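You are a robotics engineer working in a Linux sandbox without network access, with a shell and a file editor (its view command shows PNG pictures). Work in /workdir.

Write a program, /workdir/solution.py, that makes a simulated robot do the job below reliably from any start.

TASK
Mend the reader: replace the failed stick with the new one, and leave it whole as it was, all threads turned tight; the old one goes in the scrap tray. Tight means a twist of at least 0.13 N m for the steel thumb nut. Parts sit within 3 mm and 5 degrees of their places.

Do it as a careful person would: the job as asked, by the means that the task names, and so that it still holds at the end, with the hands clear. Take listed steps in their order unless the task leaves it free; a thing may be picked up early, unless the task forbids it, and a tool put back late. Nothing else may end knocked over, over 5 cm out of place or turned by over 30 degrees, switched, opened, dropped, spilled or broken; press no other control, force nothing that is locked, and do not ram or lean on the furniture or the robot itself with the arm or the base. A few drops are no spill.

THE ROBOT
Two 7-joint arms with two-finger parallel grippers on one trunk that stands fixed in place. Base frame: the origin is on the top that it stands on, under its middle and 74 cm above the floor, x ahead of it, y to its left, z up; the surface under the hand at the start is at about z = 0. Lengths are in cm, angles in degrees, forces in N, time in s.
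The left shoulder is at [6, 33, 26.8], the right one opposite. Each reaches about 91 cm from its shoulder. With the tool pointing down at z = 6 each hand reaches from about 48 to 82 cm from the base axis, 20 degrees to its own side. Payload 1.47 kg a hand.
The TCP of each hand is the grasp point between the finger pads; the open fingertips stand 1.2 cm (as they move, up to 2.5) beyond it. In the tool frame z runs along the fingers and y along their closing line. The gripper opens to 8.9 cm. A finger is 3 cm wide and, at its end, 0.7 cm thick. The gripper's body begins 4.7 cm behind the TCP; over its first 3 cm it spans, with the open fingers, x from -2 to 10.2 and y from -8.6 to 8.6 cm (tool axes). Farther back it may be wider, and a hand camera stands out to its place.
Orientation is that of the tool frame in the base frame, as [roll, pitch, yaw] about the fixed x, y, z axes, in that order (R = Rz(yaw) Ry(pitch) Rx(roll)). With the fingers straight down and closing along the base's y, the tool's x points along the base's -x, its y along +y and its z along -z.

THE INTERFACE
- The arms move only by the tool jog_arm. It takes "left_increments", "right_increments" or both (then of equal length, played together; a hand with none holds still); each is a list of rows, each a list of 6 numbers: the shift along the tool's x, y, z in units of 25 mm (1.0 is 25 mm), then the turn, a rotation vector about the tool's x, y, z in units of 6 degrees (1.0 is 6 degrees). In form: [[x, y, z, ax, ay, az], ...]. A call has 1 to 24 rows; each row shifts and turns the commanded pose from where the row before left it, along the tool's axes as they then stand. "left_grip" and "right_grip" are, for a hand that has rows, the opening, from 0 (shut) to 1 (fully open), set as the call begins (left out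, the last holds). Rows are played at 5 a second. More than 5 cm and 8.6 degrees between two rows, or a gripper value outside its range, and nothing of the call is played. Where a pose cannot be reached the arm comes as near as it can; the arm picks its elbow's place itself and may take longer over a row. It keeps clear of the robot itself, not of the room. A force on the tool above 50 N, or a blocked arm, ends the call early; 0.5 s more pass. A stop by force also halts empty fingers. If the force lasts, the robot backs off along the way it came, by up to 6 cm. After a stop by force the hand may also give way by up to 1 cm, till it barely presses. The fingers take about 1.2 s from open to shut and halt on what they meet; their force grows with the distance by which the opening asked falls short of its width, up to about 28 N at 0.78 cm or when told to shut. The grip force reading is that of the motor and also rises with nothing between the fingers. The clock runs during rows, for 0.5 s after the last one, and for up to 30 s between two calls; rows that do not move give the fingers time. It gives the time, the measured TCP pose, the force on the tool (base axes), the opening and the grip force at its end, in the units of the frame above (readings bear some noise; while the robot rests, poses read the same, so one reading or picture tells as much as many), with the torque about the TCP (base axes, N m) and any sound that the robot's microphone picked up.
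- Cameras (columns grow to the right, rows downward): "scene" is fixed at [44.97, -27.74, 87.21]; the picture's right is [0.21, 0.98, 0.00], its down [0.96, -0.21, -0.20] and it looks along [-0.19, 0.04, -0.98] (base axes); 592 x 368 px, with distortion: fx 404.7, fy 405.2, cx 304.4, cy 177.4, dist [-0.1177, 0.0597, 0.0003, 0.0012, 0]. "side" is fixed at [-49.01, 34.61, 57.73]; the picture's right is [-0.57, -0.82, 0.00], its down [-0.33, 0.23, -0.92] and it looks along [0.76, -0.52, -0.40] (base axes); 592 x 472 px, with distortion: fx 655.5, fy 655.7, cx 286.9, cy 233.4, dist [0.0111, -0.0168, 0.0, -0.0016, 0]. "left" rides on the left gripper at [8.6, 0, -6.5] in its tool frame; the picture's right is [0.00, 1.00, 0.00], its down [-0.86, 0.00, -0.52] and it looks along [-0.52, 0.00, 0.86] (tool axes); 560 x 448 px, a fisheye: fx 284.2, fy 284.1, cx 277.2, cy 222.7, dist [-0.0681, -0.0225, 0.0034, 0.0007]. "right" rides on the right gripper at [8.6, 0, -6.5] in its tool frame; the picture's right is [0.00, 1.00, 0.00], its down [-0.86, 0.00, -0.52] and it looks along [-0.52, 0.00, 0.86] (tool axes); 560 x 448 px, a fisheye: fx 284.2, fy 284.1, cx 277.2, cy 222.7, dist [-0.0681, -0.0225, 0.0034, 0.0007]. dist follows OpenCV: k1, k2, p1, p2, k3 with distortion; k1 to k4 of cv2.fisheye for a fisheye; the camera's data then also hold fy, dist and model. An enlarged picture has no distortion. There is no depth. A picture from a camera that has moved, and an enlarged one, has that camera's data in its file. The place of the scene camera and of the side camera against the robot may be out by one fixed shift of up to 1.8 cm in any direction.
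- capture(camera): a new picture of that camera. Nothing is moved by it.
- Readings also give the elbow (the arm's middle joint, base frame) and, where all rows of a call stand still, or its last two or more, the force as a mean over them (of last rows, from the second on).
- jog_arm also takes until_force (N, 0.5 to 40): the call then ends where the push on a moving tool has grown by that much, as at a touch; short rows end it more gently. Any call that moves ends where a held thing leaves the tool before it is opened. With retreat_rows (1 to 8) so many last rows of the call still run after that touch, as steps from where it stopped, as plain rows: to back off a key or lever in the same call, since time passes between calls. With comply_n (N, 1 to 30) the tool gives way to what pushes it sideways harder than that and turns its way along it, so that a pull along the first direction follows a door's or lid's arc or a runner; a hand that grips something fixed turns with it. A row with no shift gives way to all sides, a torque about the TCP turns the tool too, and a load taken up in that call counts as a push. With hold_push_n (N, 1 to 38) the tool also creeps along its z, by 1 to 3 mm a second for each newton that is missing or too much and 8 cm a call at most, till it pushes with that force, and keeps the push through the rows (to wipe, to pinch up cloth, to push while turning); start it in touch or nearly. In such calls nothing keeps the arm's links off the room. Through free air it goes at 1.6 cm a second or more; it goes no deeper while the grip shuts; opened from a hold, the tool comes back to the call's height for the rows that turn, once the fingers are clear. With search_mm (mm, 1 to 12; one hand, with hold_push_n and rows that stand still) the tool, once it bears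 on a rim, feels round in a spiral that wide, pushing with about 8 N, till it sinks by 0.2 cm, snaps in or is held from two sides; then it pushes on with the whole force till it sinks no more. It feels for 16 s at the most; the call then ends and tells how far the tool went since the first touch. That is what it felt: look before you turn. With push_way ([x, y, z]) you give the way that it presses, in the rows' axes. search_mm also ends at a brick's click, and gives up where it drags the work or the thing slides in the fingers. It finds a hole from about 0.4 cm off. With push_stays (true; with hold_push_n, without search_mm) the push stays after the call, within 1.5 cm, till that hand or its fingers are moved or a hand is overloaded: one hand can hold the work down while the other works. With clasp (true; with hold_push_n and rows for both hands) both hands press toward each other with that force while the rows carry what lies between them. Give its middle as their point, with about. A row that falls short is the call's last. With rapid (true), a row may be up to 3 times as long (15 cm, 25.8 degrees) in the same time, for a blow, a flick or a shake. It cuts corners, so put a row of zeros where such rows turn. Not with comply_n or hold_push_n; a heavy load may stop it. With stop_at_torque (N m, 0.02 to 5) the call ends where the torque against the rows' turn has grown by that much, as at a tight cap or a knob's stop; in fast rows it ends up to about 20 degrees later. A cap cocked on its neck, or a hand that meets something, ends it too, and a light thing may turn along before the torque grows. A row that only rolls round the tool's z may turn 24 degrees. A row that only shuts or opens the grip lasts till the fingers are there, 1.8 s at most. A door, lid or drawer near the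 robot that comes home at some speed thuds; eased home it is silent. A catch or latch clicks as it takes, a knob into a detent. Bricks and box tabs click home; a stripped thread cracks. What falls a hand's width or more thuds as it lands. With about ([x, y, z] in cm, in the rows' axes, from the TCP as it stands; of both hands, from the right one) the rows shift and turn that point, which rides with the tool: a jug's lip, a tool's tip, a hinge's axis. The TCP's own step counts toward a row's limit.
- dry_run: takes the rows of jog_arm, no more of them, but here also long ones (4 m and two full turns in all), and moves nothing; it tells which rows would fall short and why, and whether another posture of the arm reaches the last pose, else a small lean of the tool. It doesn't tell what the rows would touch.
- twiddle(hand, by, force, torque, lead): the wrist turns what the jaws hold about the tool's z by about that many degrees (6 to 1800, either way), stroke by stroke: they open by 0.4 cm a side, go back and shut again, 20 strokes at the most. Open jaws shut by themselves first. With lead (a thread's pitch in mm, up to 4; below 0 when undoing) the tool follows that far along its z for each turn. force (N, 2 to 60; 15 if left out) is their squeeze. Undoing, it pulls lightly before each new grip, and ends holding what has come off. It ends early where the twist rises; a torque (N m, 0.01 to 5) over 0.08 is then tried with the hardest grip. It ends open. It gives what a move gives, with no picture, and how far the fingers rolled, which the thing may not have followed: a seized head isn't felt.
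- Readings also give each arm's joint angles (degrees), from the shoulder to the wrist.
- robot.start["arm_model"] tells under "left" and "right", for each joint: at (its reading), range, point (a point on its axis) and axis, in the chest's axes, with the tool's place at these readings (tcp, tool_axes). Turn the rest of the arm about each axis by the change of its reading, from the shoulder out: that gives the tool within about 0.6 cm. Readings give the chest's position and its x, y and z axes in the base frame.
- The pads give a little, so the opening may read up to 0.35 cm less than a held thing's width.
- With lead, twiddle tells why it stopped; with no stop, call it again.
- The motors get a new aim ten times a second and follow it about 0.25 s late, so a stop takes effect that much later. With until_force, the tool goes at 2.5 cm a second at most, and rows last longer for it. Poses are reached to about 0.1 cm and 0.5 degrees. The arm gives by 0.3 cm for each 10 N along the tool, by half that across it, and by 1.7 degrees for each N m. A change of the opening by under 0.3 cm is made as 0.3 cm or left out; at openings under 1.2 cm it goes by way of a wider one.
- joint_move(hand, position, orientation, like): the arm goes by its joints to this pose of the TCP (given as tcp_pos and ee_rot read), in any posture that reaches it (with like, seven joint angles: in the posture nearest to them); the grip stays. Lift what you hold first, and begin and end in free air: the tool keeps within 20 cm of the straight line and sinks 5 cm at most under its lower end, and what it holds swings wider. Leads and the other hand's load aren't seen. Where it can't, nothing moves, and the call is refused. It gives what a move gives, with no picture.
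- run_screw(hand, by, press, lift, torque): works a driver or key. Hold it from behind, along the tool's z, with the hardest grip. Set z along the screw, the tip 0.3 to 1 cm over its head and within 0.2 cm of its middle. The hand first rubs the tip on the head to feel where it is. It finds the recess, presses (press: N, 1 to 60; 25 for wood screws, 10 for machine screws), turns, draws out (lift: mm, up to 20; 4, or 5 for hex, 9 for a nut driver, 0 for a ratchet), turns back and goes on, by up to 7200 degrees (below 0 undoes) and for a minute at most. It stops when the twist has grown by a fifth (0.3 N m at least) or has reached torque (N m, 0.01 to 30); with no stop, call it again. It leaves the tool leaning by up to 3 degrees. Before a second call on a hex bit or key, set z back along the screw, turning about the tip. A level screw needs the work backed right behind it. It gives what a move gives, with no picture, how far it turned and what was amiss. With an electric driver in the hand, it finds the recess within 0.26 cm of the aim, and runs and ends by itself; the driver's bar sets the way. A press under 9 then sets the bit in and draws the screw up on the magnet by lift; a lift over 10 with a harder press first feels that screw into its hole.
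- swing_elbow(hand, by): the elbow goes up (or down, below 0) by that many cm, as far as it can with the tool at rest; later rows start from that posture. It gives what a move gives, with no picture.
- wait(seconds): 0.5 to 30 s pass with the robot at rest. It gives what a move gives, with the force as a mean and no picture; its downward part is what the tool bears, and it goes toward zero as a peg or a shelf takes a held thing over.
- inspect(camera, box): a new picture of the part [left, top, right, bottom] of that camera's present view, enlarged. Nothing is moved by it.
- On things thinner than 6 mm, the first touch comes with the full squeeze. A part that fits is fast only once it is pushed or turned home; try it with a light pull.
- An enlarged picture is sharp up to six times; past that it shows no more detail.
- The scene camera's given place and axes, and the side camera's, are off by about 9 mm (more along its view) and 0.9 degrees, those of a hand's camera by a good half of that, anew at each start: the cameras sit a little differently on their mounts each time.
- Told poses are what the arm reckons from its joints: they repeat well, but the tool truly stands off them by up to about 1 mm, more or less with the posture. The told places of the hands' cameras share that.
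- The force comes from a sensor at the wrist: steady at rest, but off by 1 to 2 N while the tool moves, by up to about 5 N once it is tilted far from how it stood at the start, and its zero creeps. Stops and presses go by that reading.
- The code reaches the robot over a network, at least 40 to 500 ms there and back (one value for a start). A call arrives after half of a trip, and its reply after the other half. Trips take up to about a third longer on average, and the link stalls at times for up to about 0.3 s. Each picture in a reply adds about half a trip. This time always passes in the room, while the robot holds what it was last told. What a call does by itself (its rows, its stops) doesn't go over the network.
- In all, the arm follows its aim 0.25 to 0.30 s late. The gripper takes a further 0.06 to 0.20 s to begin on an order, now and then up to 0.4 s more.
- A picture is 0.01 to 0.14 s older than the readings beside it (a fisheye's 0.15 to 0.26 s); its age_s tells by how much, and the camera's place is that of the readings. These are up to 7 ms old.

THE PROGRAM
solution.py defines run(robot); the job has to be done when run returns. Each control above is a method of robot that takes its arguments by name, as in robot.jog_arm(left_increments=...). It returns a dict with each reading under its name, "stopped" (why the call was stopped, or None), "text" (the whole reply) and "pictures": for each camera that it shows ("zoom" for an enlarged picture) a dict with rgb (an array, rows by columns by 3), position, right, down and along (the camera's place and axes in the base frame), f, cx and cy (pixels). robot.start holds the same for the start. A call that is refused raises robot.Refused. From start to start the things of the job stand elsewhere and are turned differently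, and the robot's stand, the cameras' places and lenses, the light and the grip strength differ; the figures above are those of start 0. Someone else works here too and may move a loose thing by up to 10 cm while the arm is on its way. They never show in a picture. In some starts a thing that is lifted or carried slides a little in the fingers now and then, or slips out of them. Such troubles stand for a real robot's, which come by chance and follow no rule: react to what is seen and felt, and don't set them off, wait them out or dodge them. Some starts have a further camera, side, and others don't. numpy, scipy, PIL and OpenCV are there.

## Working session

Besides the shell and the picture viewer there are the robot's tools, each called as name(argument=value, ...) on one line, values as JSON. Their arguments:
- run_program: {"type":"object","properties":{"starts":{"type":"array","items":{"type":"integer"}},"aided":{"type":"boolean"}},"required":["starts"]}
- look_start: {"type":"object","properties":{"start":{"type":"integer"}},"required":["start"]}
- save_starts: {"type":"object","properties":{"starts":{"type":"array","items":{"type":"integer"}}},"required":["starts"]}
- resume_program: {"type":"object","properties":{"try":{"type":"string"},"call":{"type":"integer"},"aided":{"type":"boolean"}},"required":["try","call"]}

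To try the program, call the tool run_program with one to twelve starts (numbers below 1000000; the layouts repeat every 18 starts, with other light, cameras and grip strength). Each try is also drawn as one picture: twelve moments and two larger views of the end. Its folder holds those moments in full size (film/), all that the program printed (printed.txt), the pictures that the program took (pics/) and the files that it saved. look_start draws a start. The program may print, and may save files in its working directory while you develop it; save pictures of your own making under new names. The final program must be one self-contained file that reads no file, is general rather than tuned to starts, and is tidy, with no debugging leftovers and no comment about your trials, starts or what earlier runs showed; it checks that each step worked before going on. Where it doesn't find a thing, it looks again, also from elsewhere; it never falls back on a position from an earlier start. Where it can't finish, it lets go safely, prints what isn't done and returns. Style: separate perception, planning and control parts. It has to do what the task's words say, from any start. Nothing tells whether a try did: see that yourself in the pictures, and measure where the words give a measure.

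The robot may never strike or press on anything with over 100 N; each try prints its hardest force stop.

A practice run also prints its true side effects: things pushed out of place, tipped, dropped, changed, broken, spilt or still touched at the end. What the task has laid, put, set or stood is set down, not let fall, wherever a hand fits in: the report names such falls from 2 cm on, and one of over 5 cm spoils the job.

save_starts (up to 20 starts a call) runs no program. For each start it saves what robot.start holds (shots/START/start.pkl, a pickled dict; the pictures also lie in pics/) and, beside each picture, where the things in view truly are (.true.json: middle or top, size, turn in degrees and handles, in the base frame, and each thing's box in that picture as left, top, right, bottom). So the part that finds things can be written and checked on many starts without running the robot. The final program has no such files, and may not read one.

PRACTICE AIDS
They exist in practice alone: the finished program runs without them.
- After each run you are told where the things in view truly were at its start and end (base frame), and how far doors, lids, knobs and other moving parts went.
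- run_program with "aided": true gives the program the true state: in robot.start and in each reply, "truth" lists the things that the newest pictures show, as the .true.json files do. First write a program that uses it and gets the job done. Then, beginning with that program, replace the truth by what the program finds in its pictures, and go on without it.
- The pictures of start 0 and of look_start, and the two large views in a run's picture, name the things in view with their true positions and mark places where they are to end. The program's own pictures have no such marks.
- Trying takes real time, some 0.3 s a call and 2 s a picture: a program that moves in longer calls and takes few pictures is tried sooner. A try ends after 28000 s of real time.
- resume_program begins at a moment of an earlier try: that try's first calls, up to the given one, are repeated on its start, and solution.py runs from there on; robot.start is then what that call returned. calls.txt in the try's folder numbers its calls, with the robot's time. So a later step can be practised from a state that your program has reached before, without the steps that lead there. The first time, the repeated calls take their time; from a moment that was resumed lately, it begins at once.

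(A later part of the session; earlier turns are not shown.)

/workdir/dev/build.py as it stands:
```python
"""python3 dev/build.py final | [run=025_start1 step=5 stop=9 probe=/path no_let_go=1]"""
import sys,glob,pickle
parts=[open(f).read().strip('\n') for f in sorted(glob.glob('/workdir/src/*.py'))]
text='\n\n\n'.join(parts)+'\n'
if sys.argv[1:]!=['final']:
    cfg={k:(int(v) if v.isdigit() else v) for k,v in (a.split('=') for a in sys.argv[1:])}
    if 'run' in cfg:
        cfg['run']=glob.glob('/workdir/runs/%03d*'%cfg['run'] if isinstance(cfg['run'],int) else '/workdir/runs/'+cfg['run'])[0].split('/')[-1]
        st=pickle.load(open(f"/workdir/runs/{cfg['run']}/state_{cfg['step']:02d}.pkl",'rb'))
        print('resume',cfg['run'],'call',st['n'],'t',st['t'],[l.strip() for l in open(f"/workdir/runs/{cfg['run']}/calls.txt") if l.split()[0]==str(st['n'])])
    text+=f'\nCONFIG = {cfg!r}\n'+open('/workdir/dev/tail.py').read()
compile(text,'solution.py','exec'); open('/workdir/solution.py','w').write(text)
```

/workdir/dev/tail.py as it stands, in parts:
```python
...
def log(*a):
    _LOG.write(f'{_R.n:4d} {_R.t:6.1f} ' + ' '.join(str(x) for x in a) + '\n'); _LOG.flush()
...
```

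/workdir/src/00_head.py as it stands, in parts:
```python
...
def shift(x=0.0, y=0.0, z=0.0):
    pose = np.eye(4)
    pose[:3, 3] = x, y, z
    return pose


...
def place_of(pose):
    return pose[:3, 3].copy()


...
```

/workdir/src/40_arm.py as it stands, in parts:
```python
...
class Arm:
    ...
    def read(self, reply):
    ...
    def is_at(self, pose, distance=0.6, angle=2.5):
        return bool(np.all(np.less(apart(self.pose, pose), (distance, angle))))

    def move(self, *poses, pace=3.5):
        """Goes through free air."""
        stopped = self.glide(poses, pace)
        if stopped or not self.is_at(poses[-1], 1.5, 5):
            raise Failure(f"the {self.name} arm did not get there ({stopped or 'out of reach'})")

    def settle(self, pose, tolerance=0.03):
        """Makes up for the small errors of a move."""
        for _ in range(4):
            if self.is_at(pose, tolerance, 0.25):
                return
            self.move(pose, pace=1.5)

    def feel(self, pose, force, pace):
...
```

```bash
cd /workdir && awk '$1<62 || $1>160' runs/026*/log.txt | cut -c1-260
```

```text
   0    0.0 ===== 0 find the reader, the new stick and the tray
   0    0.0 ROUTE ('left', array([-22.57,  49.5 ,  34.  ]), 'top 34.0', array([-151.,  -29.,    1.,  126.,    0.,   83.,   -0.])) cpu 0.1
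   1    5.6   jog_a l 24 [ -31.6    29.36   -2.74   -0.15    0.03 -100.83] -> [45.61, 49.69, 27.62] [180.0, -0.1, -79.3] F [0.0, 0.0, 0.0] T [0.0, 0.0, 0.0] w 8.87 q [  -3  -10  -18  119   -3   70 -100]  
   2   11.0   jog_a l 24 [ -42.07   -2.44   -3.     -0.1     0.03 -110.  ] -> [10.09, 70.97, 30.76] [-179.8, 0.1, 30.6] F [-0.3, 0.4, -0.4] T [-0.06, -0.06, 0.0] w 8.87 q [-40 -24 -36 123 -15  78 -40]  
   3   16.4   jog_a l 24 [ -23.22  -29.12   -3.03   -0.04    0.03 -110.  ] -> [-21.3, 52.32, 33.89] [179.8, -0.2, 140.6] F [-0.1, 0.4, -0.2] T [-0.07, -0.02, -0.01] w 8.87 q [-87 -41 -40 124 -24  90  22]  
   4   17.9   jog_a l 5 [-0.62 -2.9  -0.25 -0.    0.   -9.17] -> [-22.54, 49.63, 34.16] [-179.8, -0.1, 149.7] F [-0.2, 0.1, -0.2] T [-0.02, -0.03, 0.0] w 8.87   
   4   17.9 ROUTE ('right', array([-22.57, -49.5 ,  34.  ]), 'top 34.8', array([-151.,  -29.,    0.,  126.,    0.,   83.,   -0.])) cpu 0.1
   5   23.5   jog_a r 24 [-17.03 -23.09   0.22   0.18  -0.12 100.8 ] -> [33.22, -52.97, 34.52] [180.0, -0.1, 79.1] F [-0.1, 0.1, 0.0] T [-0.01, 0.0, 0.01] w 8.87 q [ 32 -46 -44 121 -30  94 -84]  
   6   29.0   jog_a r 24 [-30.78  -0.32   0.28   0.13  -0.07 109.97] -> [5.47, -66.5, 34.36] [-180.0, 0.3, -30.9] F [0.1, 0.1, -0.2] T [-0.01, 0.02, 0.01] w 8.87 q [-17 -50 -46 121 -34  98 -24]  
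   7   34.4   jog_a r 24 [-17.58  24.85   0.27   0.07  -0.   109.97] -> [-21.25, -51.82, 34.14] [-179.8, 0.1, -140.6] F [0.0, 0.1, 0.3] T [-0.01, 0.0, 0.0] w 8.87 q [-67 -55 -46 122 -37 100  35]  
   8   36.0   jog_a r 5 [-0.24  2.61  0.02  0.    0.    9.16] -> [-22.63, -49.65, 34.13] [-179.9, 0.1, -149.7] F [-0.1, -0.4, 0.0] T [0.06, -0.02, 0.0] w 8.87   
  10   36.0 RATE reader None 0.89 [32.   -2.43  0.  ] yaw 62.9 moved [-0.12 -0.05  0.   -0.   -0.   -1.14] ERR [-0.9   0.67 -0.05] yaw -0.1 tilt 0
  11   36.0 ROUTE ('right', array([32.  , -2.43, 20.  ]), 'top 34.1', array([ 52.,  -6.,  -3., 139.,  -0.,  47.,  60.])) cpu 0.1
  12   43.0   jog_a r 24 [-14.1  -58.43   7.16  -0.14  -0.04 -69.67] -> [29.43, -61.21, 26.78] [179.7, 0.2, -80.1] F [-0.1, -0.1, 0.2] T [0.02, -0.03, 0.0] w 8.87 q [-16 -24 -29 131 -12  72  41]  
  13   48.4   jog_a r 24 [-26.87 -34.42   4.75  -0.06   0.01 -46.45] -> [43.36, -22.07, 22.01] [179.8, 0.1, -33.5] F [0.2, -0.1, 0.1] T [0.02, 0.02, 0.0] w 8.87 q [ 13 -15   3 134   1  61  49]  
  14   52.0   jog_a r 15 [-18.33 -13.78   2.36  -0.02   0.01 -23.22] -> [31.93, -2.52, 19.67] [-179.9, 0.1, -10.4] F [0.0, -0.2, 0.0] T [0.03, 0.0, 0.0] w 8.87 q [ 28 -12  21 134   5  57  56]  
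  16   52.0 RATE reader right 0.54 [33.37 -3.18 -0.16] yaw 62.7 moved [-0.46  0.14 -0.16  0.06  0.14 -1.31] ERR [ 0.48 -0.07 -0.21] yaw -0.3 tilt 0
  16   52.0 ROUTE ('right', array([33.37, -3.18, 14.  ]), 'top 19.7', array([ 49.,  -5.,  -1., 138.,  -0.,  47.,  60.])) cpu 0.1
  17   54.7   jog_a r 7 [ 1.55  0.38  5.67 -0.1   0.1   2.13] -> [33.31, -3.23, 14.01] [179.8, 0.3, -12.3] F [0.0, 0.0, 0.2] T [0.0, 0.0, 0.0] w 8.87 q [ 26  -5  21 138   3  47  58]  
  18   54.7 ROUTE ('right', array([28.95,  0.88, 14.  ]), 'top 14.0', array([ 54.,  -4.,   2., 137.,   0.,  47.,  18.])) cpu 0.1
  19   58.8   jog_a r 14 [ -3.52  -4.7    0.01   0.07   0.39 -49.77] -> [29.01, 0.97, 14.01] [179.8, -0.4, 37.2] F [0.4, 0.2, 0.1] T [-0.03, 0.06, 0.0] w 8.87 q [ 32  -5  24 138   2  47  17]  
  20   58.8 ROUTE ('right', array([33.37, -3.18, 14.  ]), 'top 14.0', array([ 47.,  -5.,   0., 138.,   0.,  47.,  -0.])) cpu 0.1
  21   61.4   jog_a r 7 [  0.7    5.96   0.03   0.24  -0.38 -10.27] -> [33.4, -3.29, 13.97] [-179.7, 0.1, 47.5] F [0.0, -0.2, 0.1] T [0.03, -0.01, 0.0] w 8.87 q [ 29  -5  18 138   3  47  -2]  
  22   61.4 ROUTE ('right', array([37.79, -7.23, 14.  ]), 'top 14.0', array([ 40.,  -4.,  -1., 137.,  -0.,  47., -18.])) cpu 0.1
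  23   64.0   jog_a r 7 [-0.2   5.88 -0.05 -0.31  0.07 -9.97] -> [37.81, -7.13, 14.02] [179.9, 0.0, 57.6] F [0.3, -0.1, 0.1] T [0.02, 0.04, 0.0] w 8.87 q [ 26  -4  14 137   1  47 -19]  
  24   64.0 ROUTE ('right', array([33.37, -3.18, 14.  ]), 'top 14.0', array([ 49.,  -5.,  -1., 138.,  -0.,  47., -60.])) cpu 0.1
  25   68.2   jog_a r 14 [  3.03  -4.97   0.01   0.1    0.04 -49.87] -> [33.4, -3.2, 14.0] [179.9, -0.1, 107.3] F [-0.1, -0.2, 0.0] T [0.04, -0.01, 0.0] w 8.87 q [ 31  -6  16 138   2  47 -62]  
  26   68.2 MOUNT 5 [ 0.05  0.69 -0.59 -0.33  0.24  0.27] miss 0.18 [32.88 -3.11  0.  ] 62.85 ERR [-0.01 -0.01 -0.05] yaw -0.1 tilt 0
  26   68.2 ROUTE ('right', array([-22.57, -49.5 ,  34.  ]), 'top 34.0', array([-150.,  -29.,    0.,  126.,    0.,   83.,   -0.])) cpu 0.1
  27   74.5   jog_a r 24 [-34.11  23.22  -6.13  -0.09  -0.15  78.62] -> [43.28, -41.49, 20.35] [179.9, 0.2, 29.0] F [0.1, 0.1, 0.2] T [-0.02, 0.01, 0.0] w 8.87 q [  3 -16 -15 137  -5  58 -38]  
  28   79.9   jog_a r 24 [-28.63  39.77  -7.77  -0.05  -0.13 100.06] -> [6.31, -68.28, 28.23] [179.8, -0.1, -71.1] F [0.0, 0.1, -0.4] T [-0.01, 0.0, 0.0] w 8.87 q [-44 -32 -37 131 -19  76   0]  
  29   83.2   jog_a r 14 [-10.16  34.39  -6.1    0.01  -0.05  78.62] -> [-22.42, -49.6, 34.46] [-180.0, -0.4, -149.6] F [-0.4, -0.2, 0.2] T [0.03, -0.06, 0.0] w 8.87 q [-84 -46 -42 123 -29  94  31]  
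  29   83.2 ROUTE ('left', array([32.88, -3.11, 20.  ]), 'top 34.2', array([ 56.,   3.,  -2., 129.,   0.,  48., -60.])) cpu 0.1
  30   88.8   jog_a l 24 [ 12.44  46.95   5.39  -0.22   0.25 102.29] -> [18.4, 68.63, 28.81] [-179.7, -0.3, 47.6] F [-0.3, 0.1, -0.2] T [-0.02, -0.05, -0.01] w 8.87 q [-42 -22 -24 127 -10  73 -14]  
  31   94.2   jog_a l 24 [27.88 37.6   4.68 -0.13  0.1  87.68] -> [47.69, 35.33, 24.05] [-179.5, 0.2, -40.2] F [-0.6, 0.4, -0.2] T [-0.06, -0.09, 0.0] w 8.87 q [ -5 -10   2 126   0  64 -43]  
  32   99.4   jog_a l 23 [34.67 24.82  3.93 -0.07  0.01 73.07] -> [33.1, -2.98, 19.84] [-179.9, 0.4, -112.8] F [0.0, 0.4, -0.1] T [-0.05, 0.0, 0.0] w 8.87 q [ 24  -2  29 124   1  58 -60]  
  34   99.4 RATE reader left 0.98 [32.92 -3.61  0.12] yaw 63.1 moved [-0.16  0.1   0.12  0.02  0.24 -0.94] ERR [ 0.03 -0.5   0.07] yaw 0.1 tilt 0
  34   99.4 ROUTE ('left', array([32.92, -3.61, 14.  ]), 'top 19.8', array([ 53.,   4.,   0., 128.,  -0.,  48., -60.])) cpu 0.1
  35  102.1   jog_a l 7 [ 0.68 -0.08  5.84 -0.1   0.4   0.88] -> [32.93, -3.62, 13.97] [-179.9, -0.1, -113.8] F [-0.4, 0.1, 0.3] T [-0.02, -0.07, 0.0] w 8.87 q [ 24   4  29 128  -3  48 -58]  
  36  102.1 ROUTE ('left', array([37.76, -0.05, 14.  ]), 'top 14.0', array([ 47.,   4.,  -1., 127.,   0.,  48., -18.])) cpu 0.1
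  37  106.2   jog_a l 14 [ -3.61  -4.63  -0.03  -0.06  -0.14 -50.12] -> [37.74, -0.04, 14.04] [180.0, -0.2, -64.1] F [-0.5, 0.0, 0.1] T [0.0, -0.07, 0.0] w 8.87 q [ 22   5  24 127  -2  48 -16]  
  38  106.2 ROUTE ('left', array([32.92, -3.61, 14.  ]), 'top 14.0', array([ 55.,   4.,  -1., 128.,   0.,  48.,  -0.])) cpu 0.1
  39  108.9   jog_a l 7 [  0.83   5.92   0.04   0.02  -0.2  -10.42] -> [32.95, -3.66, 13.99] [179.9, 0.4, -53.7] F [-0.2, 0.2, -0.1] T [-0.03, -0.02, 0.0] w 8.87 q [ 27   4  27 128  -3  49   2]  
  40  108.9 ROUTE ('left', array([28.09, -7.16, 14.  ]), 'top 14.0', array([ 63.,   4.,  -2., 127.,   0.,  48.,  17.])) cpu 0.1
  41  111.6   jog_a l 7 [ -0.32   5.97  -0.     0.06   0.41 -10.02] -> [28.13, -7.13, 13.97] [-179.9, -0.1, -43.4] F [-0.4, 0.2, -0.1] T [-0.03, -0.05, 0.0] w 8.87 q [ 32   5  30 127  -4  48  20]  
  42  111.6 ROUTE ('left', array([32.92, -3.61, 14.  ]), 'top 14.0', array([ 53.,   4.,   1., 128.,  -0.,  48.,  60.])) cpu 0.1
  43  115.7   jog_a l 14 [  3.12  -4.92  -0.02  -0.06  -0.14 -49.72] -> [32.98, -3.63, 13.96] [179.9, 0.0, 6.2] F [-0.5, 0.0, 0.1] T [0.0, -0.08, 0.01] w 8.87 q [ 30   4  24 128  -2  48  62]  
  44  115.7 MOUNT 5 [ 0.21  0.1   0.31 -0.47 -0.04  0.36] miss 0.23 [32.93 -3.14  0.  ] 62.7 ERR [ 0.02 -0.03 -0.05] yaw -0.3 tilt 0
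  44  115.7 ROUTE ('left', array([-22.57,  49.5 ,  34.  ]), 'top 34.0', array([-152.,  -29.,    1.,  126.,    1.,   83.,   -1.])) cpu 0.1
  45  121.8   jog_a l 24 [ 33.54 -33.27  -6.17   0.03   0.06 -43.94] -> [47.11, 39.25, 20.1] [-179.9, 0.2, 50.3] F [-0.5, 0.2, -0.1] T [-0.01, -0.08, 0.0] w 8.87 q [ -2  -8  -7 131  -1  58  43]  
  46  127.2   jog_a l 24 [ 20.29 -42.18  -6.72   0.03   0.04 -47.93] -> [14.53, 69.37, 26.78] [179.8, 0.0, 98.1] F [-0.2, 0.1, 0.0] T [-0.01, -0.03, 0.0] w 8.87 q [-36 -25 -35 130 -15  72  35]  
  47  132.6   jog_a l 24 [  3.13 -45.01  -7.25   0.04   0.02 -51.93] -> [-22.63, 49.24, 34.11] [-179.9, -0.1, 150.1] F [-0.3, 0.3, -0.3] T [-0.04, -0.04, 0.0] w 8.87 q [-78 -51 -45 123 -33  97  36]  
  49  132.6 RATE reader None 0.88 [31.99 -2.43  0.  ] yaw 62.9 moved [ 0.08 -0.15  0.   -0.   -0.   -1.12] ERR [-0.91  0.67 -0.05] yaw -0.1 tilt 0
  51  132.6 RATE tray None 0.97 [ 30.08 -23.42  -0.  ] yaw 90.1 moved [ 0.17 -0.19 -0.    0.    0.   -1.92] 
  53  132.6 RATE new stick None 1.00 [ 20.86 -23.03  -0.  ] yaw 81.3 moved [ -0.15  -0.15  -0.    -0.     0.   177.27] ERR [-0.08 -0.71 -0.  ] yaw 0.3 tilt 90
  54  132.6 ===== 1 undo the first nut
  54  132.6 CHOOSE_VISIT ('right', np.int64(0)) cpu 0.0
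  55  137.5   jog_a r 1 [0. 0. 0. 0. 0. 0.] grip=3.2 -> [-22.42, -49.61, 34.45] [-180.0, -0.4, -149.6] F [-0.1, -0.3, 0.3] T [0.05, -0.02, 0.0] w 3.19   
  55  137.5 ROUTE ('right', array([ 29.25, -10.23,  10.24]), 'top 34.5', array([ 45.,  -7.,  -1., 158.,  -1.,  29., -18.])) cpu 0.1
  56  143.1   jog_a r 24 [   2.9   -67.74   11.85    0.44   -0.18 -129.74] -> [33.97, -49.95, 22.61] [179.7, 0.0, -19.9] F [0.1, 0.2, 0.1] T [-0.01, 0.0, 0.0] w 3.19 q [-17 -29 -13 144  -7  65  -5]  
  57  147.3   jog_a r 18 [  8.63 -42.08  12.19  -0.09   0.02 -82.56] -> [29.24, -10.41, 10.28] [179.8, 0.3, 62.6] F [-0.1, 0.0, -0.1] T [0.01, -0.04, 0.0] w 3.19 q [ 27 -17  18 156   8  40 -24]  
  58  147.3 RATE reader right 0.87 [32.92 -3.12  0.01] yaw 62.8 moved [ 0.01  0.01  0.01 -0.01 -0.03  0.06] ERR [ 0.02 -0.02 -0.04] yaw -0.2 tilt 0
  59  149.3   jog_a r 6 [ 0.15 -0.1   2.15  0.25  0.29 23.35] force=6 -> [29.32, -10.22, 8.23] [-180.0, -0.3, 39.3] F [0.0, 0.0, 0.2] T [0.0, -0.01, 0.0] w 3.19   
  60  150.3   jog_a r 2 [-0.06 -0.03  0.1   0.   -0.27  0.04] -> [29.32, -10.21, 8.1] [-180.0, -0.3, 39.3] F [0.2, 0.0, 0.2] T [0.0, 0.03, 0.0] w 3.19   
  61  151.3   jog_a r 2 [-0.07 -0.02 -0.03  0.   -0.27  0.04] -> [29.2, -10.24, 8.11] [179.8, 0.1, 39.3] F [0.1, 0.0, 0.4] T [0.01, 0.01, 0.01] w 3.19   
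 161  308.9   jog_a r 2 [ 0.   -0.    0.26  0.    0.    0.  ] -> [29.2, -10.29, 5.71] [179.7, 0.0, 86.1] F [-1.5, -0.9, -0.1] T [-0.01, -0.1, 0.03] w 2.11   
 162  310.5   jog_a r 3 [ 0.    0.    0.    0.    0.   46.84] grip=2.7 -> [29.22, -10.3, 5.69] [179.7, 0.1, 39.1] F [-0.3, -0.1, 0.1] T [0.0, -0.06, 0.01] w 2.67   
 163  312.1   jog_a r 3 [  0.   0.   0.   0.   0. -47.] grip=1.7 -> [29.2, -10.31, 5.7] [179.6, -0.1, 86.7] F [-0.4, -0.4, 0.1] T [0.0, -0.04, 0.01] w 2.2   
 164  313.5   jog_a r 3 [ 0.    0.    0.    0.    0.   47.44] grip=2.7 -> [29.26, -10.25, 5.69] [179.9, 0.0, 39.0] F [-0.4, -0.2, 0.0] T [0.02, -0.07, 0.0] w 2.73   
 165  315.1   jog_a r 3 [  0.   0.   0.   0.   0. -47.] grip=1.7 -> [29.22, -10.25, 5.68] [179.9, -0.1, 86.0] F [-0.3, -0.3, 0.1] T [0.0, -0.05, 0.0] w 2.17   
 166  316.5   jog_a r 3 [ 0.    0.    0.    0.    0.   46.74] grip=2.7 -> [29.2, -10.28, 5.74] [179.9, 0.0, 39.1] F [-0.5, 0.4, 0.2] T [-0.06, -0.09, 0.0] w 2.67   
 167  318.6   jog_a r 3 [  0.   0.   0.   0.   0. -47.] grip=1.7 -> [29.22, -10.27, 5.73] [179.8, -0.1, 86.4] F [-0.5, 0.2, 0.0] T [-0.03, -0.07, 0.0] w 2.17   
 168  320.0   jog_a r 4 [ 0.    0.   -0.26  0.    0.    0.  ] -> [29.22, -10.27, 5.97] [179.8, -0.1, 86.3] F [-0.3, 0.2, -0.3] T [-0.03, -0.05, 0.0] w 2.17   
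 169  321.0   jog_a r 2 [-0.   -0.    0.26  0.    0.    0.  ] -> [29.23, -10.24, 5.75] [179.8, -0.1, 86.3] F [-0.1, 0.1, 0.0] T [-0.01, -0.05, 0.01] w 2.17   
 170  322.1   jog_a r 1 [0. 0. 0. 0. 0. 0.] grip=3.2 -> [29.22, -10.24, 5.74] [179.8, -0.1, 86.3] F [-0.4, 0.0, 0.0] T [0.0, -0.07, 0.0] w 3.19   
 171  323.7   jog_a r 5 [ 0.01  0.02 -4.5   0.    0.    0.  ] -> [29.2, -10.25, 10.2] [179.8, -0.2, 86.3] F [-0.3, 0.4, 0.1] T [-0.07, -0.05, 0.0] w 3.19   
 171  323.7 ===== 2 put the first nut aside
 171  323.7 CHOOSE_VISIT ('right', np.int64(0)) cpu 0.6
 172  325.2   jog_a r 1 [0. 0. 0. 0. 0. 0.] grip=3.2 -> [29.2, -10.25, 10.19] [179.8, -0.1, 86.3] F [-0.3, 0.4, 0.1] T [-0.06, -0.05, 0.0] w 3.19   
 172  325.2 ROUTE ('right', array([ 29.26, -10.24,  10.73]), 'top 10.7', array([ 44.,  -8.,   0., 158.,   0.,  30., -18.])) cpu 0.1
 173  327.7   jog_a r 9 [ 0.03  0.05 -0.54  0.16 -0.11 23.54] -> [29.26, -10.27, 10.71] [179.9, -0.1, 62.7] F [-0.5, 0.3, -0.1] T [-0.04, -0.08, 0.0] w 3.19   
 174  327.7 RATE reader right 0.85 [32.87 -3.23  0.02] yaw 62.8 moved [-0.12 -0.    0.02  0.04 -0.04  0.04] ERR [ 0.07 -0.03 -0.03] yaw -0.2 tilt 0
 175  329.7   jog_a r 6 [-0.09 -0.01  2.06  0.14 -0.06 -0.1 ] force=6 -> [29.2, -10.37, 8.62] [179.9, -0.1, 62.8] F [-0.3, 0.0, 0.0] T [0.0, -0.06, 0.0] w 3.19   
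 176  331.7   jog_a r 7 [ 0.02  0.    2.37  0.14 -0.06  0.  ] force=5 -> [29.19, -10.33, 6.21] [-179.8, 0.2, 62.8] F [-0.3, 0.3, 0.1] T [-0.05, -0.06, 0.0] w 3.19   
 177  332.7   jog_a r 2 [-0.    0.03 -0.04 -0.16  0.24  0.  ] -> [29.21, -10.33, 6.23] [-179.8, 0.2, 62.8] F [-0.3, 0.1, 0.0] T [-0.02, -0.06, 0.0] w 3.19   
 178  333.7   jog_a r 2 [-0.01  0.01 -0.02 -0.16  0.24  0.  ] -> [29.26, -10.38, 6.33] [-179.8, -0.3, 62.8] F [-0.3, 0.1, -0.1] T [-0.02, -0.05, 0.0] w 3.19   
 179  334.7   jog_a r 2 [ 0.01 -0.06  0.08 -0.16 -0.26  0.01] -> [29.17, -10.32, 6.24] [179.9, 0.2, 62.8] F [-0.5, 0.2, -0.3] T [-0.03, -0.08, 0.0] w 3.19   
 180  335.7   jog_a r 2 [-0.    0.05 -0.01  0.14  0.24  0.01] -> [29.27, -10.36, 6.2] [179.9, -0.3, 62.7] F [-0.1, -0.1, 0.0] T [0.01, -0.03, 0.0] w 3.19   
 180  335.7 COME_DOWN True cpu 0.0
 181  337.1   jog_a r 1 [0. 0. 0. 0. 0. 0.] grip=1.1 -> [29.26, -10.36, 6.2] [179.9, -0.3, 62.8] F [-0.2, 0.2, 0.1] T [-0.03, 0.01, 0.0] w 2.2   
 181  337.1 CLOSE_ON True cpu 0.0
 182  339.7   jog_a r 10 [ 0.01  0.   -2.2   0.    0.    0.  ] force=9 -> [29.25, -10.37, 8.38] [179.9, -0.4, 62.8] F [0.1, 0.0, -0.3] T [0.0, 0.0, 0.0] w 2.2   
 182  339.7 ROUTE ('right', array([45.92,  9.89,  5.78]), 'top 8.8', array([ 49.,  37.,  -3., 100.,   2.,  43., -17.])) cpu 0.1
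 183  345.4   jog_a r 24 [25.63  5.56  2.75  0.1  -0.14  0.04] -> [45.83, 9.91, 5.68] [179.9, -0.2, 62.8] F [-0.1, 0.0, -0.1] T [0.01, -0.02, 0.0] w 2.2 q [ 32  35  17  99 -13  47  -7]  
 184  345.4 REFIT first nut on right True seen 0.86 found 0.87 moved [-0.02  0.   -0.08  0.   -0.76 -0.  ] ERR [ 0.01 -0.03 -0.04] yaw 88.8 tilt 0
 185  346.6   jog_a r 2 [ 0.08  0.1   0.    0.1  -0.7   0.04] -> [46.03, 9.94, 5.69] [-179.5, 0.5, 62.8] F [0.1, -0.1, -0.1] T [0.02, 0.0, 0.0] w 2.2   
 186  347.6   jog_a r 2 [-0.03 -0.07  0.01 -0.5   0.    0.04] -> [45.93, 9.91, 5.69] [179.7, 0.6, 62.7] F [-0.3, 0.1, -0.2] T [-0.01, -0.06, 0.0] w 2.2   
 187  348.5   jog_a r 2 [ 0.04  0.01  0.01  0.3   0.1  -0.05] -> [45.93, 9.92, 5.68] [-179.8, 0.6, 62.8] F [-0.3, 0.1, -0.1] T [-0.01, -0.05, 0.0] w 2.2   
 188  350.5   jog_a r 7 [ 0.05  0.02  2.32 -0.2   0.1   0.04] force=5 -> [45.96, 9.94, 3.35] [179.7, 0.5, 62.7] F [-0.4, 0.0, 0.0] T [0.0, -0.07, 0.0] w 2.2   
 189  352.9   jog_a r 10 [ 0.01 -0.01  0.89  0.3  -0.   -0.06] force=3.5 -> [46.02, 9.93, 2.84] [-179.8, 0.5, 62.7] F [-0.1, -0.1, 0.5] T [-0.01, -0.02, 0.0] w 2.2   STOP stopped in row 9 (right hand): the force on the tool changed by as much as was asked; the
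 190  354.0   wait ([-0.3, -0.1, 0.3], [0.01, -0.05, 0.0]) ([-0.3, -0.1, 0.2], [0.0, -0.02, 0.0]) 
 190  354.0 SET_DOWN True cpu 0.0
 191  355.2   jog_a r 1 [0. 0. 0. 0. 0. 0.] grip=3.2 -> [46.02, 9.94, 2.84] [-179.8, 0.5, 62.7] F [-0.2, -0.1, 0.0] T [0.01, -0.04, 0.0] w 3.19   
 192  356.8   jog_a r 5 [-0.04 -0.02 -4.5   0.    0.    0.  ] -> [45.96, 9.98, 7.34] [-179.8, 0.5, 62.8] F [-0.3, -0.1, 0.1] T [0.01, -0.05, 0.0] w 3.19   
 193  356.8 RATE first nut right 0.93 [45.99  9.9  -0.  ] yaw 62.8 moved [ 0.05 -0.06 -0.   -0.   -0.    0.  ] ERR [ 0.09 -0.1  -0.05] yaw 88.8 tilt 0
 193  356.8 ===== 3 undo the second nut
```

View /workdir/runs/026_start19/film.png

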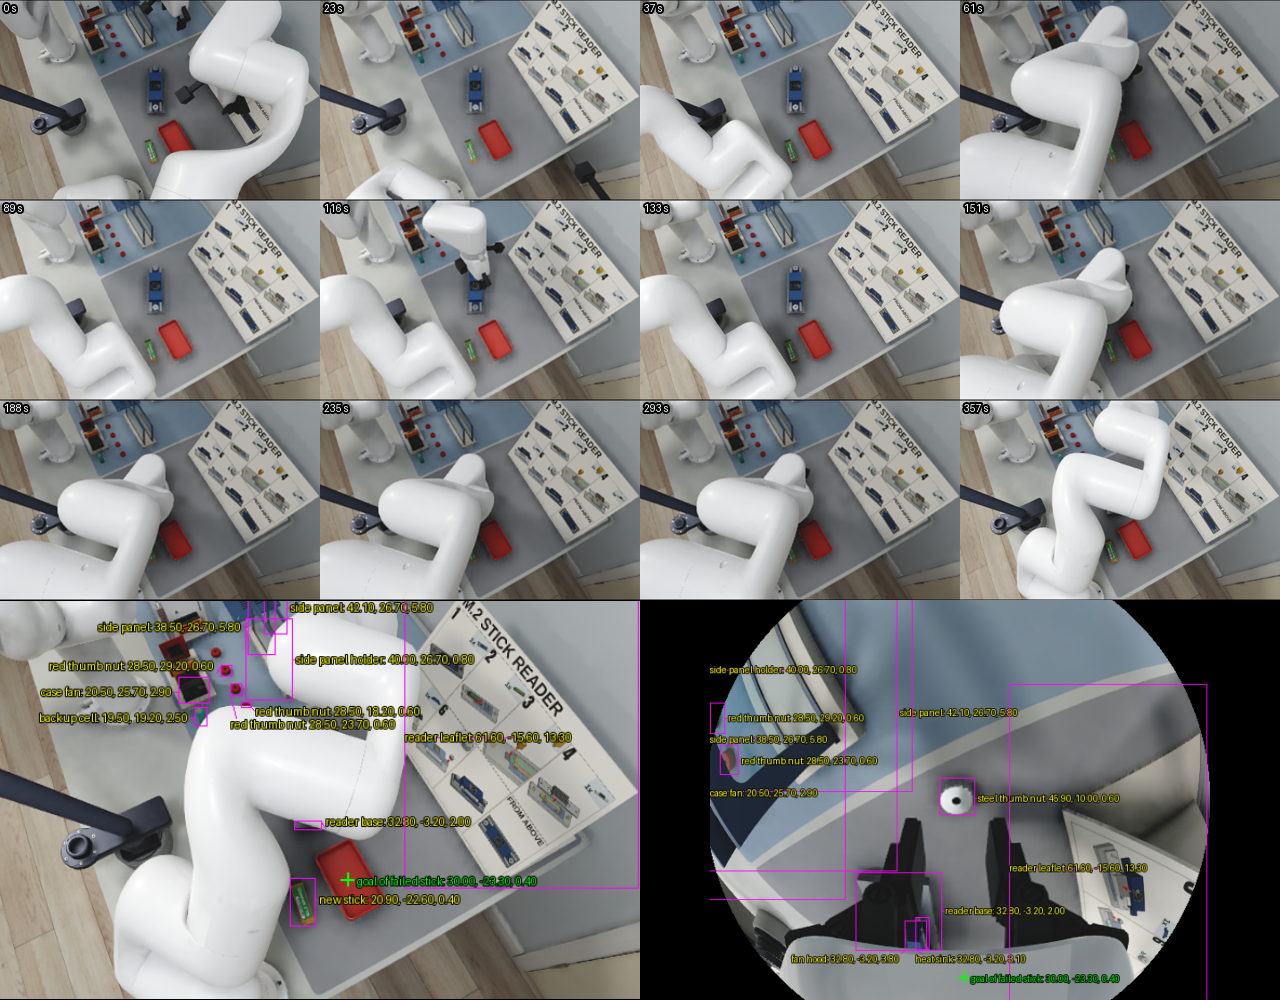

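```bash
cd /workdir && python3 - <<'EOF'
def sub(f,a,b):
    s=open(f).read(); assert s.count(a)==1,(f,a); open(f,'w').write(s.replace(a,b))
sub('src/40_arm.py','''    def settle(self, pose, tolerance=0.03):
        """Makes up for the small errors of a move."""
        for _ in range(4):
            if self.is_at(pose, tolerance, 0.25):
                return
            self.move(pose, pace=1.5)
''','''    def settle(self, pose, tolerance=0.04):
        """Makes up for the small errors of a move, but not for the play in the wrist."""
        for _ in range(4):
            if self.is_at(pose, tolerance, 0.55):
                return
            squared = self.is_at(pose, np.inf, 0.55)
            self.move(shift(*place_of(pose) - place_of(self.pose)) @ self.pose if squared else pose, pace=1.5)
''')
EOF
cat > dev/lg.sh <<'EOF'
#!/bin/bash
# lg.sh RUN [FROM TO]  compact log
f=$(ls -d /workdir/runs/$1*|head -1)/log.txt
awk -v a=${2:-0} -v b=${3:-99999} '($1+0>=a && $1+0<=b) || $1+0==0 && NR>3 && !/^ +0 /' $f | sed -e 's/np.int64//g; s/array//g; s/  */ /g; s/\[ /[/g; s/ \]/]/g; s/jog_a //; s/stopped in row/row/; s/: the force on the tool changed by as much as was asked.*/ touch/; s/ cpu 0\.[0-9]//; s/-0\.\([] ]\)/0\1/g; s/0\.\([] ]\)/0\1/g' | cut -c1-230
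EOF
cat > dev/ev.sh <<'EOF'
#!/bin/bash
# ev.sh RUN [FROM TO] events only
/workdir/dev/lg.sh "$@" | grep -v -E '^ ?[0-9]+ [0-9.]+ ([lr] [0-9]+ \[|wait|ROUTE|CHOOSE_VISIT|COME_DOWN True|CLOSE_ON True)' 
EOF
chmod +x dev/*.sh; python3 dev/build.py run=26 step=3 stop=9 no_let_go=1
```

```text
resume 026_start19 call 193 t 356.8 ['193 356.9 s inspect']
```

resume_program(try="026_start19", call=193, aided=true)

```text
start 19: the program ran to its end; ended at 726 s after 221 calls; force stops 0; side effects: none; picture: runs/027_start19/film.png
truly, at the start (base frame, cm): reader base middle [32.9, -3.1, 2.0], turned -117.0 degrees; heat sink middle [32.9, -3.1, 3.1], turned -117.0 degrees; fan hood middle [32.9, -3.1, 3.8], turned -117.0 degrees; new stick middle [20.9, -22.6, 0.4], turned -9.0 degrees; steel thumb nut middle [36.5, 4.0, 3.5], turned -117.0 degrees; steel thumb nut middle [29.2, -10.2, 3.5], turned -117.0 degrees; scrap tray top [30.0, -23.3, 0.4], turned -90.0 degrees; side panel middle [42.1, 26.7, 5.8], turned -90.0 degrees; side panel middle [38.5, 26.7, 5.8], turned -90.0 degrees; side panel holder middle [40.0, 26.7, 0.8], turned -90.0 degrees; red thumb nut middle [28.5, 18.2, 0.6], turned -90.0 degrees; reader leaflet middle [61.6, -15.6, 13.3], turned -91.0 degrees; red thumb nut middle [28.5, 23.7, 0.6], turned -90.0 degrees; scrap tray middle [30.0, -23.3, 1.1], turned -90.0 degrees; backup cell middle [19.5, 19.2, 2.5], turned -90.0 degrees; red thumb nut middle [28.5, 29.2, 0.6], turned -90.0 degrees
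truly, at the end (base frame, cm): reader base middle [32.8, -3.2, 2.0], turned -117.0 degrees; heat sink middle [44.4, -8.2, 0.9], turned -102.0 degrees; fan hood middle [23.4, 5.3, 1.2], turned -117.0 degrees; new stick middle [20.9, -22.6, 0.4], turned -9.0 degrees; retaining plug middle [46.0, 10.0, 1.3], turned -118.0 degrees; steel thumb nut middle [42.9, -23.2, 0.6], turned -27.0 degrees; steel thumb nut middle [45.9, 10.0, 0.6], turned -26.0 degrees; failed stick middle [32.7, -3.5, 1.8], turned -27.0 degrees; scrap tray top [30.0, -23.3, 0.4], turned -90.0 degrees; side panel middle [42.1, 26.7, 5.8], turned -90.0 degrees; side panel middle [38.5, 26.7, 5.8], turned -90.0 degrees; side panel holder middle [40.0, 26.7, 0.8], turned -90.0 degrees; red thumb nut middle [28.5, 18.2, 0.6], turned -90.0 degrees; red thumb nut middle [28.5, 23.7, 0.6], turned -90.0 degrees; red thumb nut middle [28.5, 29.2, 0.6], turned -90.0 degrees; backup cell middle [19.5, 19.2, 2.5], turned -90.0 degrees
== 3 [193 357s] undo the second nut
== 4 [308 535s] put the second nut aside
== 5 [324 562s] take the hood off
== 6 [343 592s] take the heat sink off
== 7 [373 642s] look into the reader
== 8 [377 648s] pull the plug
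[414 726s] CONFIRM plug True [-0.1  -0.02 -0.    0.   -0.    0.  ]
== 9 [414 726s] draw the old stick from its socket
END calls 414 sim 726 real 462 cpu 14
```

```bash
cd /workdir && dev/ev.sh 027 193 377; dev/lg.sh 027 377 414
```

```text
 193 356.9 ===== 3 undo the second nut
 196 360.4 RATE reader right 0.63 [32.87 -3.26 -0.01] yaw 62.9 moved [-0.03 -0.02 -0.01 -0.01 -0.03 0.14] ERR [0.07 -0.06 -0.06] yaw -0.1 tilt 0
 308 534.7 ===== 4 put the second nut aside
 311 538.8 RATE reader right 0.70 [32.89 -3.3 0.01] yaw 62.9 moved [-0.03 -0.03 0.01 0.04 0 -0.01] ERR [0.09 -0.1 -0.04] yaw -0.1 tilt 0
 317 552.5 REFIT second nut on right True seen 0.86 found 0.97 moved [-0.02 0 -0.07 0.01 -0.58 0] ERR [0.04 -0.1 -0.02] yaw 89.7 tilt 0
 321 559.2 SET_DOWN True
 324 562.0 RATE second nut right 0.85 [42.88 -23.26 0] yaw 62.9 moved [0.01 0 0 0 0 0] ERR [-0.02 -0.06 -0.05] yaw 89.9 tilt 0
 324 562.0 ===== 5 take the hood off
 327 568.7 RATE reader right 0.98 [32.88 -3.25 0.03] yaw 62.7 moved [0.04 0.02 0.03 0.01 0.07 -0.2] ERR [0.09 -0.05 -0.02] yaw -0.3 tilt 0
 337 584.2 REFIT hood on right True seen 0.31 found 0.94 moved [0 0.01 -0.05 -0.01 -0.31 0.1] ERR [0.03 0.06 -0.07] yaw -0.3 tilt 0
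 340 589.9 SET_DOWN True
 343 592.4 RATE hood right 0.98 [23.39 5.27 0] yaw 63.1 moved [0.07 0.03 0 0 0 0.2] ERR [-0.01 -0.03 0] yaw 0.1 tilt 0
 343 592.4 ===== 6 take the heat sink off
 346 598.8 RATE reader right 0.69 [32.86 -3.23 0.04] yaw 62.7 moved [0.01 0.03 0.04 -0.02 -0.06 -0.01] ERR [0.06 -0.04 -0.01] yaw -0.3 tilt 0
 360 620.6 RATE reader right 0.68 [32.88 -3.25 0.03] yaw 62.8 moved [-0.01 -0.02 0.03 -0.39 -0.03 0.07] ERR [0.07 -0.05 -0.02] yaw -0.2 tilt 0
 367 633.3 REFIT heat sink on right True seen 0.32 found 0.91 moved [-0.02 0.01 0.03 0 0.59 0.12] ERR [0.02 0.02 0.07] yaw -0.1 tilt 0
 370 639.1 SET_DOWN True
 373 642.1 RATE heat sink right 0.98 [44.45 -8.29 0] yaw 77.9 moved [-0.02 -0.07 0 0 0 0.16] ERR [0.05 -0.09 -0.05] yaw -0.1 tilt 0
 373 642.1 ===== 7 look into the reader
 375 645.3 RATE reader right 0.88 [32.85 -3.24 -0.01] yaw -117.2 moved [0 0.04 -0.01 -0.03 0.04 -179.98] ERR [0.05 -0.04 -0.06] yaw -0.2 tilt 0
 377 647.8 RATE reader right 0.88 [32.84 -3.24 -0.01] yaw -117.2 moved [0 -0.01 -0.01 -0.03 -0.06 -0.02] ERR [0.04 -0.03 -0.06] yaw -0.2 tilt 0
 377 647.8 ===== 8 pull the plug
 377 647.8 CHOOSE_PAIR ('right', 38, 3)
 377 647.8 RATE reader right 0.88 [32.84 -3.24 -0.01] yaw -117.2 moved [0 -0.01 -0.01 -0.03 -0.06 -0.02] ERR [0.04 -0.03 -0.06] yaw -0.2 tilt 0
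 377 647.8 ===== 8 pull the plug
 377 647.8 CHOOSE_PAIR ('right', 38, 3)
 378 650.4 r 1 [0 0 0 0 0 0] grip=0.0 -> [32.84, -3.19, 12.0] [179.9, 0.0, 62.7] F [-0.1, -0.1, -0.4] T [0.02, -0.02, 0.0] w 0.0 
 378 650.4 ROUTE ('right', ([29.94, -8.87, 9.49]), 'top 12.0', ([86., 22., -60., 166., -52., -47., -157.]))
 379 656.0 r 24 [-1.7 2.71 1.69 20.86 -22.11 107.27] -> [31.19, -6.75, 10.51] [179.8, 21.8, -47.4] F [-0.6, 0.1, -0.2] T [-0.02, -0.07, -0.02] w 0.0 q [13 -6 23 146 34 48 58] 
 380 660.0 r 17 [2.04 1.46 -0.04 33.82 -14.03 61.06] -> [29.95, -8.84, 9.51] [-179.9, 35.8, -117.1] F [-0.5, -0.2, -0.7] T [0.06, -0.08, -0.04] w 0.0 
 381 660.0 RATE reader right 0.93 [32.9 -3.24 0.02] yaw -117.3 moved [-0.02 0.06 0.02 0.01 0.16 -0.07] ERR [0.09 -0.05 -0.03] yaw -0.3 tilt 0
 382 662.0 l 1 [0 0 0 0 0 0] grip=2.6 -> [-22.64, 49.26, 34.09] [-179.9, -0.1, 150.1] F [-0.2, -0.4, -0.2] T [0.05, -0.03, 0.0] w 2.6 
 382 662.0 ROUTE ('left', ([34.97, 0.78, 9.87]), 'top 34.1', ([46., 12., 2., 136., -1., 31., 112.]))
 383 667.5 l 24 [-20.33 50.51 7.16 -0.13 0.08 40.05] -> [25.17, 65.35, 26.89] [-179.8, -0.2, 110.3] F [-0.5, -0.1, 0.2] T [0.0, -0.08, 0.0] w 2.6 q [-37 -21 -19 130 -8 70 58] 
 384 672.9 l 24 [-40.84 18.48 5.18 -0.11 0.03 29.13] -> [46.83, 28.13, 21.54] [-179.7, -0.2, 81.2] F [-0.3, -0.2, 0.0] T [0.01, -0.06, 0.0] w 2.6 q [-8 -10 15 130 3 60 86] 
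 385 677.5 l 20 [-30.21 -3.04 11.59 -0.07 0.01 18.21] -> [35.07, 0.68, 9.93] [-179.9, 0.0, 62.8] F [-0.4, -0.1, 0.1] T [0.0, -0.06, 0.0] w 2.6 q [12 6 37 134 -6 41 115] 
 386 677.5 RATE reader left 0.84 [32.86 -3.26 0] yaw -117.3 moved [0.03 -0.03 0 0.02 0.04 -0.03] ERR [0.06 -0.06 -0.05] yaw -0.3 tilt 0
 387 680.6 r 11 [-0.38 -0.05 4.92 0.02 -0.36 0.15] force=6 -> [31.54, -6.1, 5.79] [-179.9, 36.2, -117.0] F [-0.8, 0.1, -0.5] T [0.01, -0.11, -0.07] w 0.0 q [13 -3 37 155 133 12 36] 
 388 681.6 r 2 [-0.01 0.1 0.05 0 0 0] -> [31.45, -5.96, 5.74] [-179.8, 36.2, -117.0] F [-0.7, 0.0, -0.4] T [0.01, -0.1, -0.06] w 0.0 
 389 683.6 r 9 [0.68 -0.04 0.85 -0.02 0.04 0.23] force=4 -> [31.46, -6.01, 5.07] [-179.9, 36.2, -117.1] F [-0.9, -0.2, -0.1] T [0.07, -0.07, -0.04] w 0.0 STOP row 7 (right hand) touch
 390 685.8 r 8 [0 0 0 0 0 0] n=25 stays=True -> [31.48, -5.97, 5.03] [-179.8, 36.3, -117.4] F [-7.1, -5.6, 24.8] T [-0.04, 0.06, -0.04] w 0.0 HEARD pop 
 391 685.8 RATE reader left 0.83 [32.85 -3.26 0] yaw -117.3 moved [0.01 -0.01 0 -0.04 -0.03 0.04] ERR [0.05 -0.06 -0.05] yaw -0.3 tilt 0
 392 688.4 l 8 [0.03 -0.16 3.2 -0.06 -0.03 0.08] force=6 -> [34.91, 0.78, 6.74] [-179.9, 0.0, 62.8] F [-0.4, -0.1, 0.1] T [0.01, -0.07, 0.0] w 2.6 
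 393 690.5 l 8 [0.02 0.02 2.41 -0.06 -0.03 0.08] force=5 -> [34.93, 0.79, 4.37] [-179.9, 0.0, 62.8] F [-0.2, -0.1, 0.2] T [0.01, -0.04, 0.0] w 2.6 
 393 690.5 COME_DOWN True
 394 691.9 l 1 [0 0 0 0 0 0] grip=0.47 -> [34.94, 0.79, 4.38] [-180.0, 0.0, 62.9] F [-0.1, -0.4, 0.3] T [0.03, -0.06, 0.01] w 1.49 
 394 691.9 CLOSE_ON True
 395 693.1 l 3 [0 0 -0.14 0 0 0] -> [34.94, 0.79, 4.38] [-180.0, 0.0, 62.9] F [0.6, -1.0, -3.3] T [-0.03, -0.11, 0.01] w 1.49 
 396 694.3 l 3 [0 0 -0.14 0 0 0] -> [34.94, 0.79, 4.39] [-180.0, 0.0, 62.9] F [1.0, -1.8, -6.2] T [0.03, -0.11, 0.0] w 1.49 
 397 695.5 l 3 [0 0 -0.14 0 0 0] -> [34.94, 0.79, 4.39] [-180.0, 0.0, 62.9] F [1.8, -2.3, -8.9] T [-0.01, -0.12, 0.01] w 1.49 
 398 696.7 l 3 [0 0 -0.14 0 0 0] -> [34.97, 0.79, 4.93] [-180.0, 0.0, 62.9] F [-0.2, 0.0, -0.1] T [0.0, -0.04, 0.0] w 1.49 HEARD pop 
 399 698.7 l 7 [-0.01 -0.03 -1.05 0 0 0] force=8 -> [34.93, 0.74, 5.94] [-179.9, 0.0, 62.9] F [-0.5, -0.1, -0.1] T [0.01, -0.08, 0.0] w 1.49 
 400 700.7 r 7 [0 0 -8. 0 0 0] -> [29.22, -10.18, 10.73] [-179.9, 36.3, -117.4] F [-0.6, 0.0, -0.8] T [0.05, -0.1, -0.06] w 0.0 q [27 -28 27 171 99 17 78] HEARD snap 
 400 700.7 ROUTE ('right', ([-22.57, -49.5 , 34.]), 'top 34.0', ([-154., -29., 3., 126., 1., 83., -1.]))
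 401 706.2 r 24 [39.88 -23.86 -35.32 8.15 21.19 17.02] -> [17.86, -63.64, 26.45] [179.9, 15.0, -136.5] F [-1.4, 0.2, -0.5] T [-0.03, -0.21, -0.05] w 0.0 q [-38 -28 -33 133 -1 77 69] 
 402 710.4 r 18 [22.69 36.61 -12.02 1.74 15.13 13.41] -> [-22.41, -49.55, 34.34] [179.8, -0.2, -150.0] F [-0.5, 0.2, 0.1] T [-0.04, -0.07, -0.01] w 0.0 q [-72 -54 -45 122 -36 100 40] 
 402 710.4 ROUTE ('left', ([46.16, 10.21, 6.86]), 'top 8.5', ([32., 17., -3., 130., 1., 32., 91.]))
 403 714.8 l 18 [13.55 5.66 -0.93 -0.1 0.03 0.14] -> [46.18, 10.18, 6.91] [179.7, 0.0, 62.5] F [-0.2, -0.3, 0.4] T [0.05, -0.04, -0.01] w 1.49 q [3 14 26 130 -10 37 100] 
 404 714.8 RATE first nut left 1.00 [45.95 9.98 0] yaw 62.8 moved [0.05 0.07 0 0 0 0] ERR [0.05 -0.02 -0.05] yaw 88.8 tilt 0
 405 714.8 REFIT plug on left True seen 0.34 found 0.98 moved [0.06 -0.01 -0.11 0.02 2.77 0] ERR [-0.02 -0.11 -0.04] yaw 0.5 tilt 0
 406 716.1 l 2 [0.27 -0.1 0.02 0.31 -2.74 -0.26] -> [46.23, 10.47, 6.94] [-179.8, 2.8, 63.0] F [-0.3, 0.0, 0.1] T [-0.01, -0.05, 0.0] w 1.49 
 407 717.3 l 3 [0.08 -0.01 1.84 0 0 0] -> [46.21, 10.49, 5.02] [-179.8, 2.8, 62.9] F [-0.6, -0.5, 0.1] T [0.07, -0.1, 0.0] w 1.49 
 408 718.3 l 2 [-0.02 0.01 -0.08 0 0 0] -> [46.22, 10.49, 5.13] [-179.8, 2.8, 63.0] F [-0.6, -0.2, 0.0] T [0.03, -0.09, 0.0] w 1.49 
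 409 721.1 l 11 [0.02 0.01 0.83 -0.17 0.06 0.24] force=4.5 -> [46.17, 10.42, 4.3] [-179.8, 2.8, 63.0] F [-0.5, 0.0, 0.2] T [0.0, -0.08, 0.0] w 1.49 
 409 721.1 THREAD_ON True
 410 722.7 l 5 [0.02 0 0.45 0 0 0] force=7 -> [46.17, 10.39, 3.89] [179.7, 2.8, 62.4] F [0.0, -0.5, 0.3] T [0.06, -0.01, 0.0] w 1.49 
 410 722.7 SLIDE_ON True
 411 723.9 l 1 [0 0 0 0 0 0] grip=2.6 -> [46.17, 10.39, 3.89] [179.7, 2.8, 62.4] F [-0.1, -0.4, 0.3] T [0.06, -0.03, 0.0] w 2.57 
 412 725.5 l 5 [-0.22 0.02 -4.49 0 0 0] -> [46.23, 10.41, 8.39] [179.7, 2.8, 62.5] F [-0.4, -0.5, 0.0] T [0.08, -0.07, -0.01] w 2.57 
 413 725.5 RATE first nut left 0.81 [45.96 9.96 0] yaw 62.8 moved [-0.01 -0.02 0 0 0 0] ERR [0.06 -0.04 -0.05] yaw 88.8 tilt 0
 414 725.5 REFIT plug on first nut True seen 0.82 found 0.86 moved [-0.1 -0.02 0 0 0 0] ERR [-0.01 0.05 0.02] yaw 0.8 tilt 0
 414 725.5 PRINT CONFIRM plug True [-0.1 -0.02 0 0 0 0]
 414 725.5 ===== 9 draw the old stick from its socket
```

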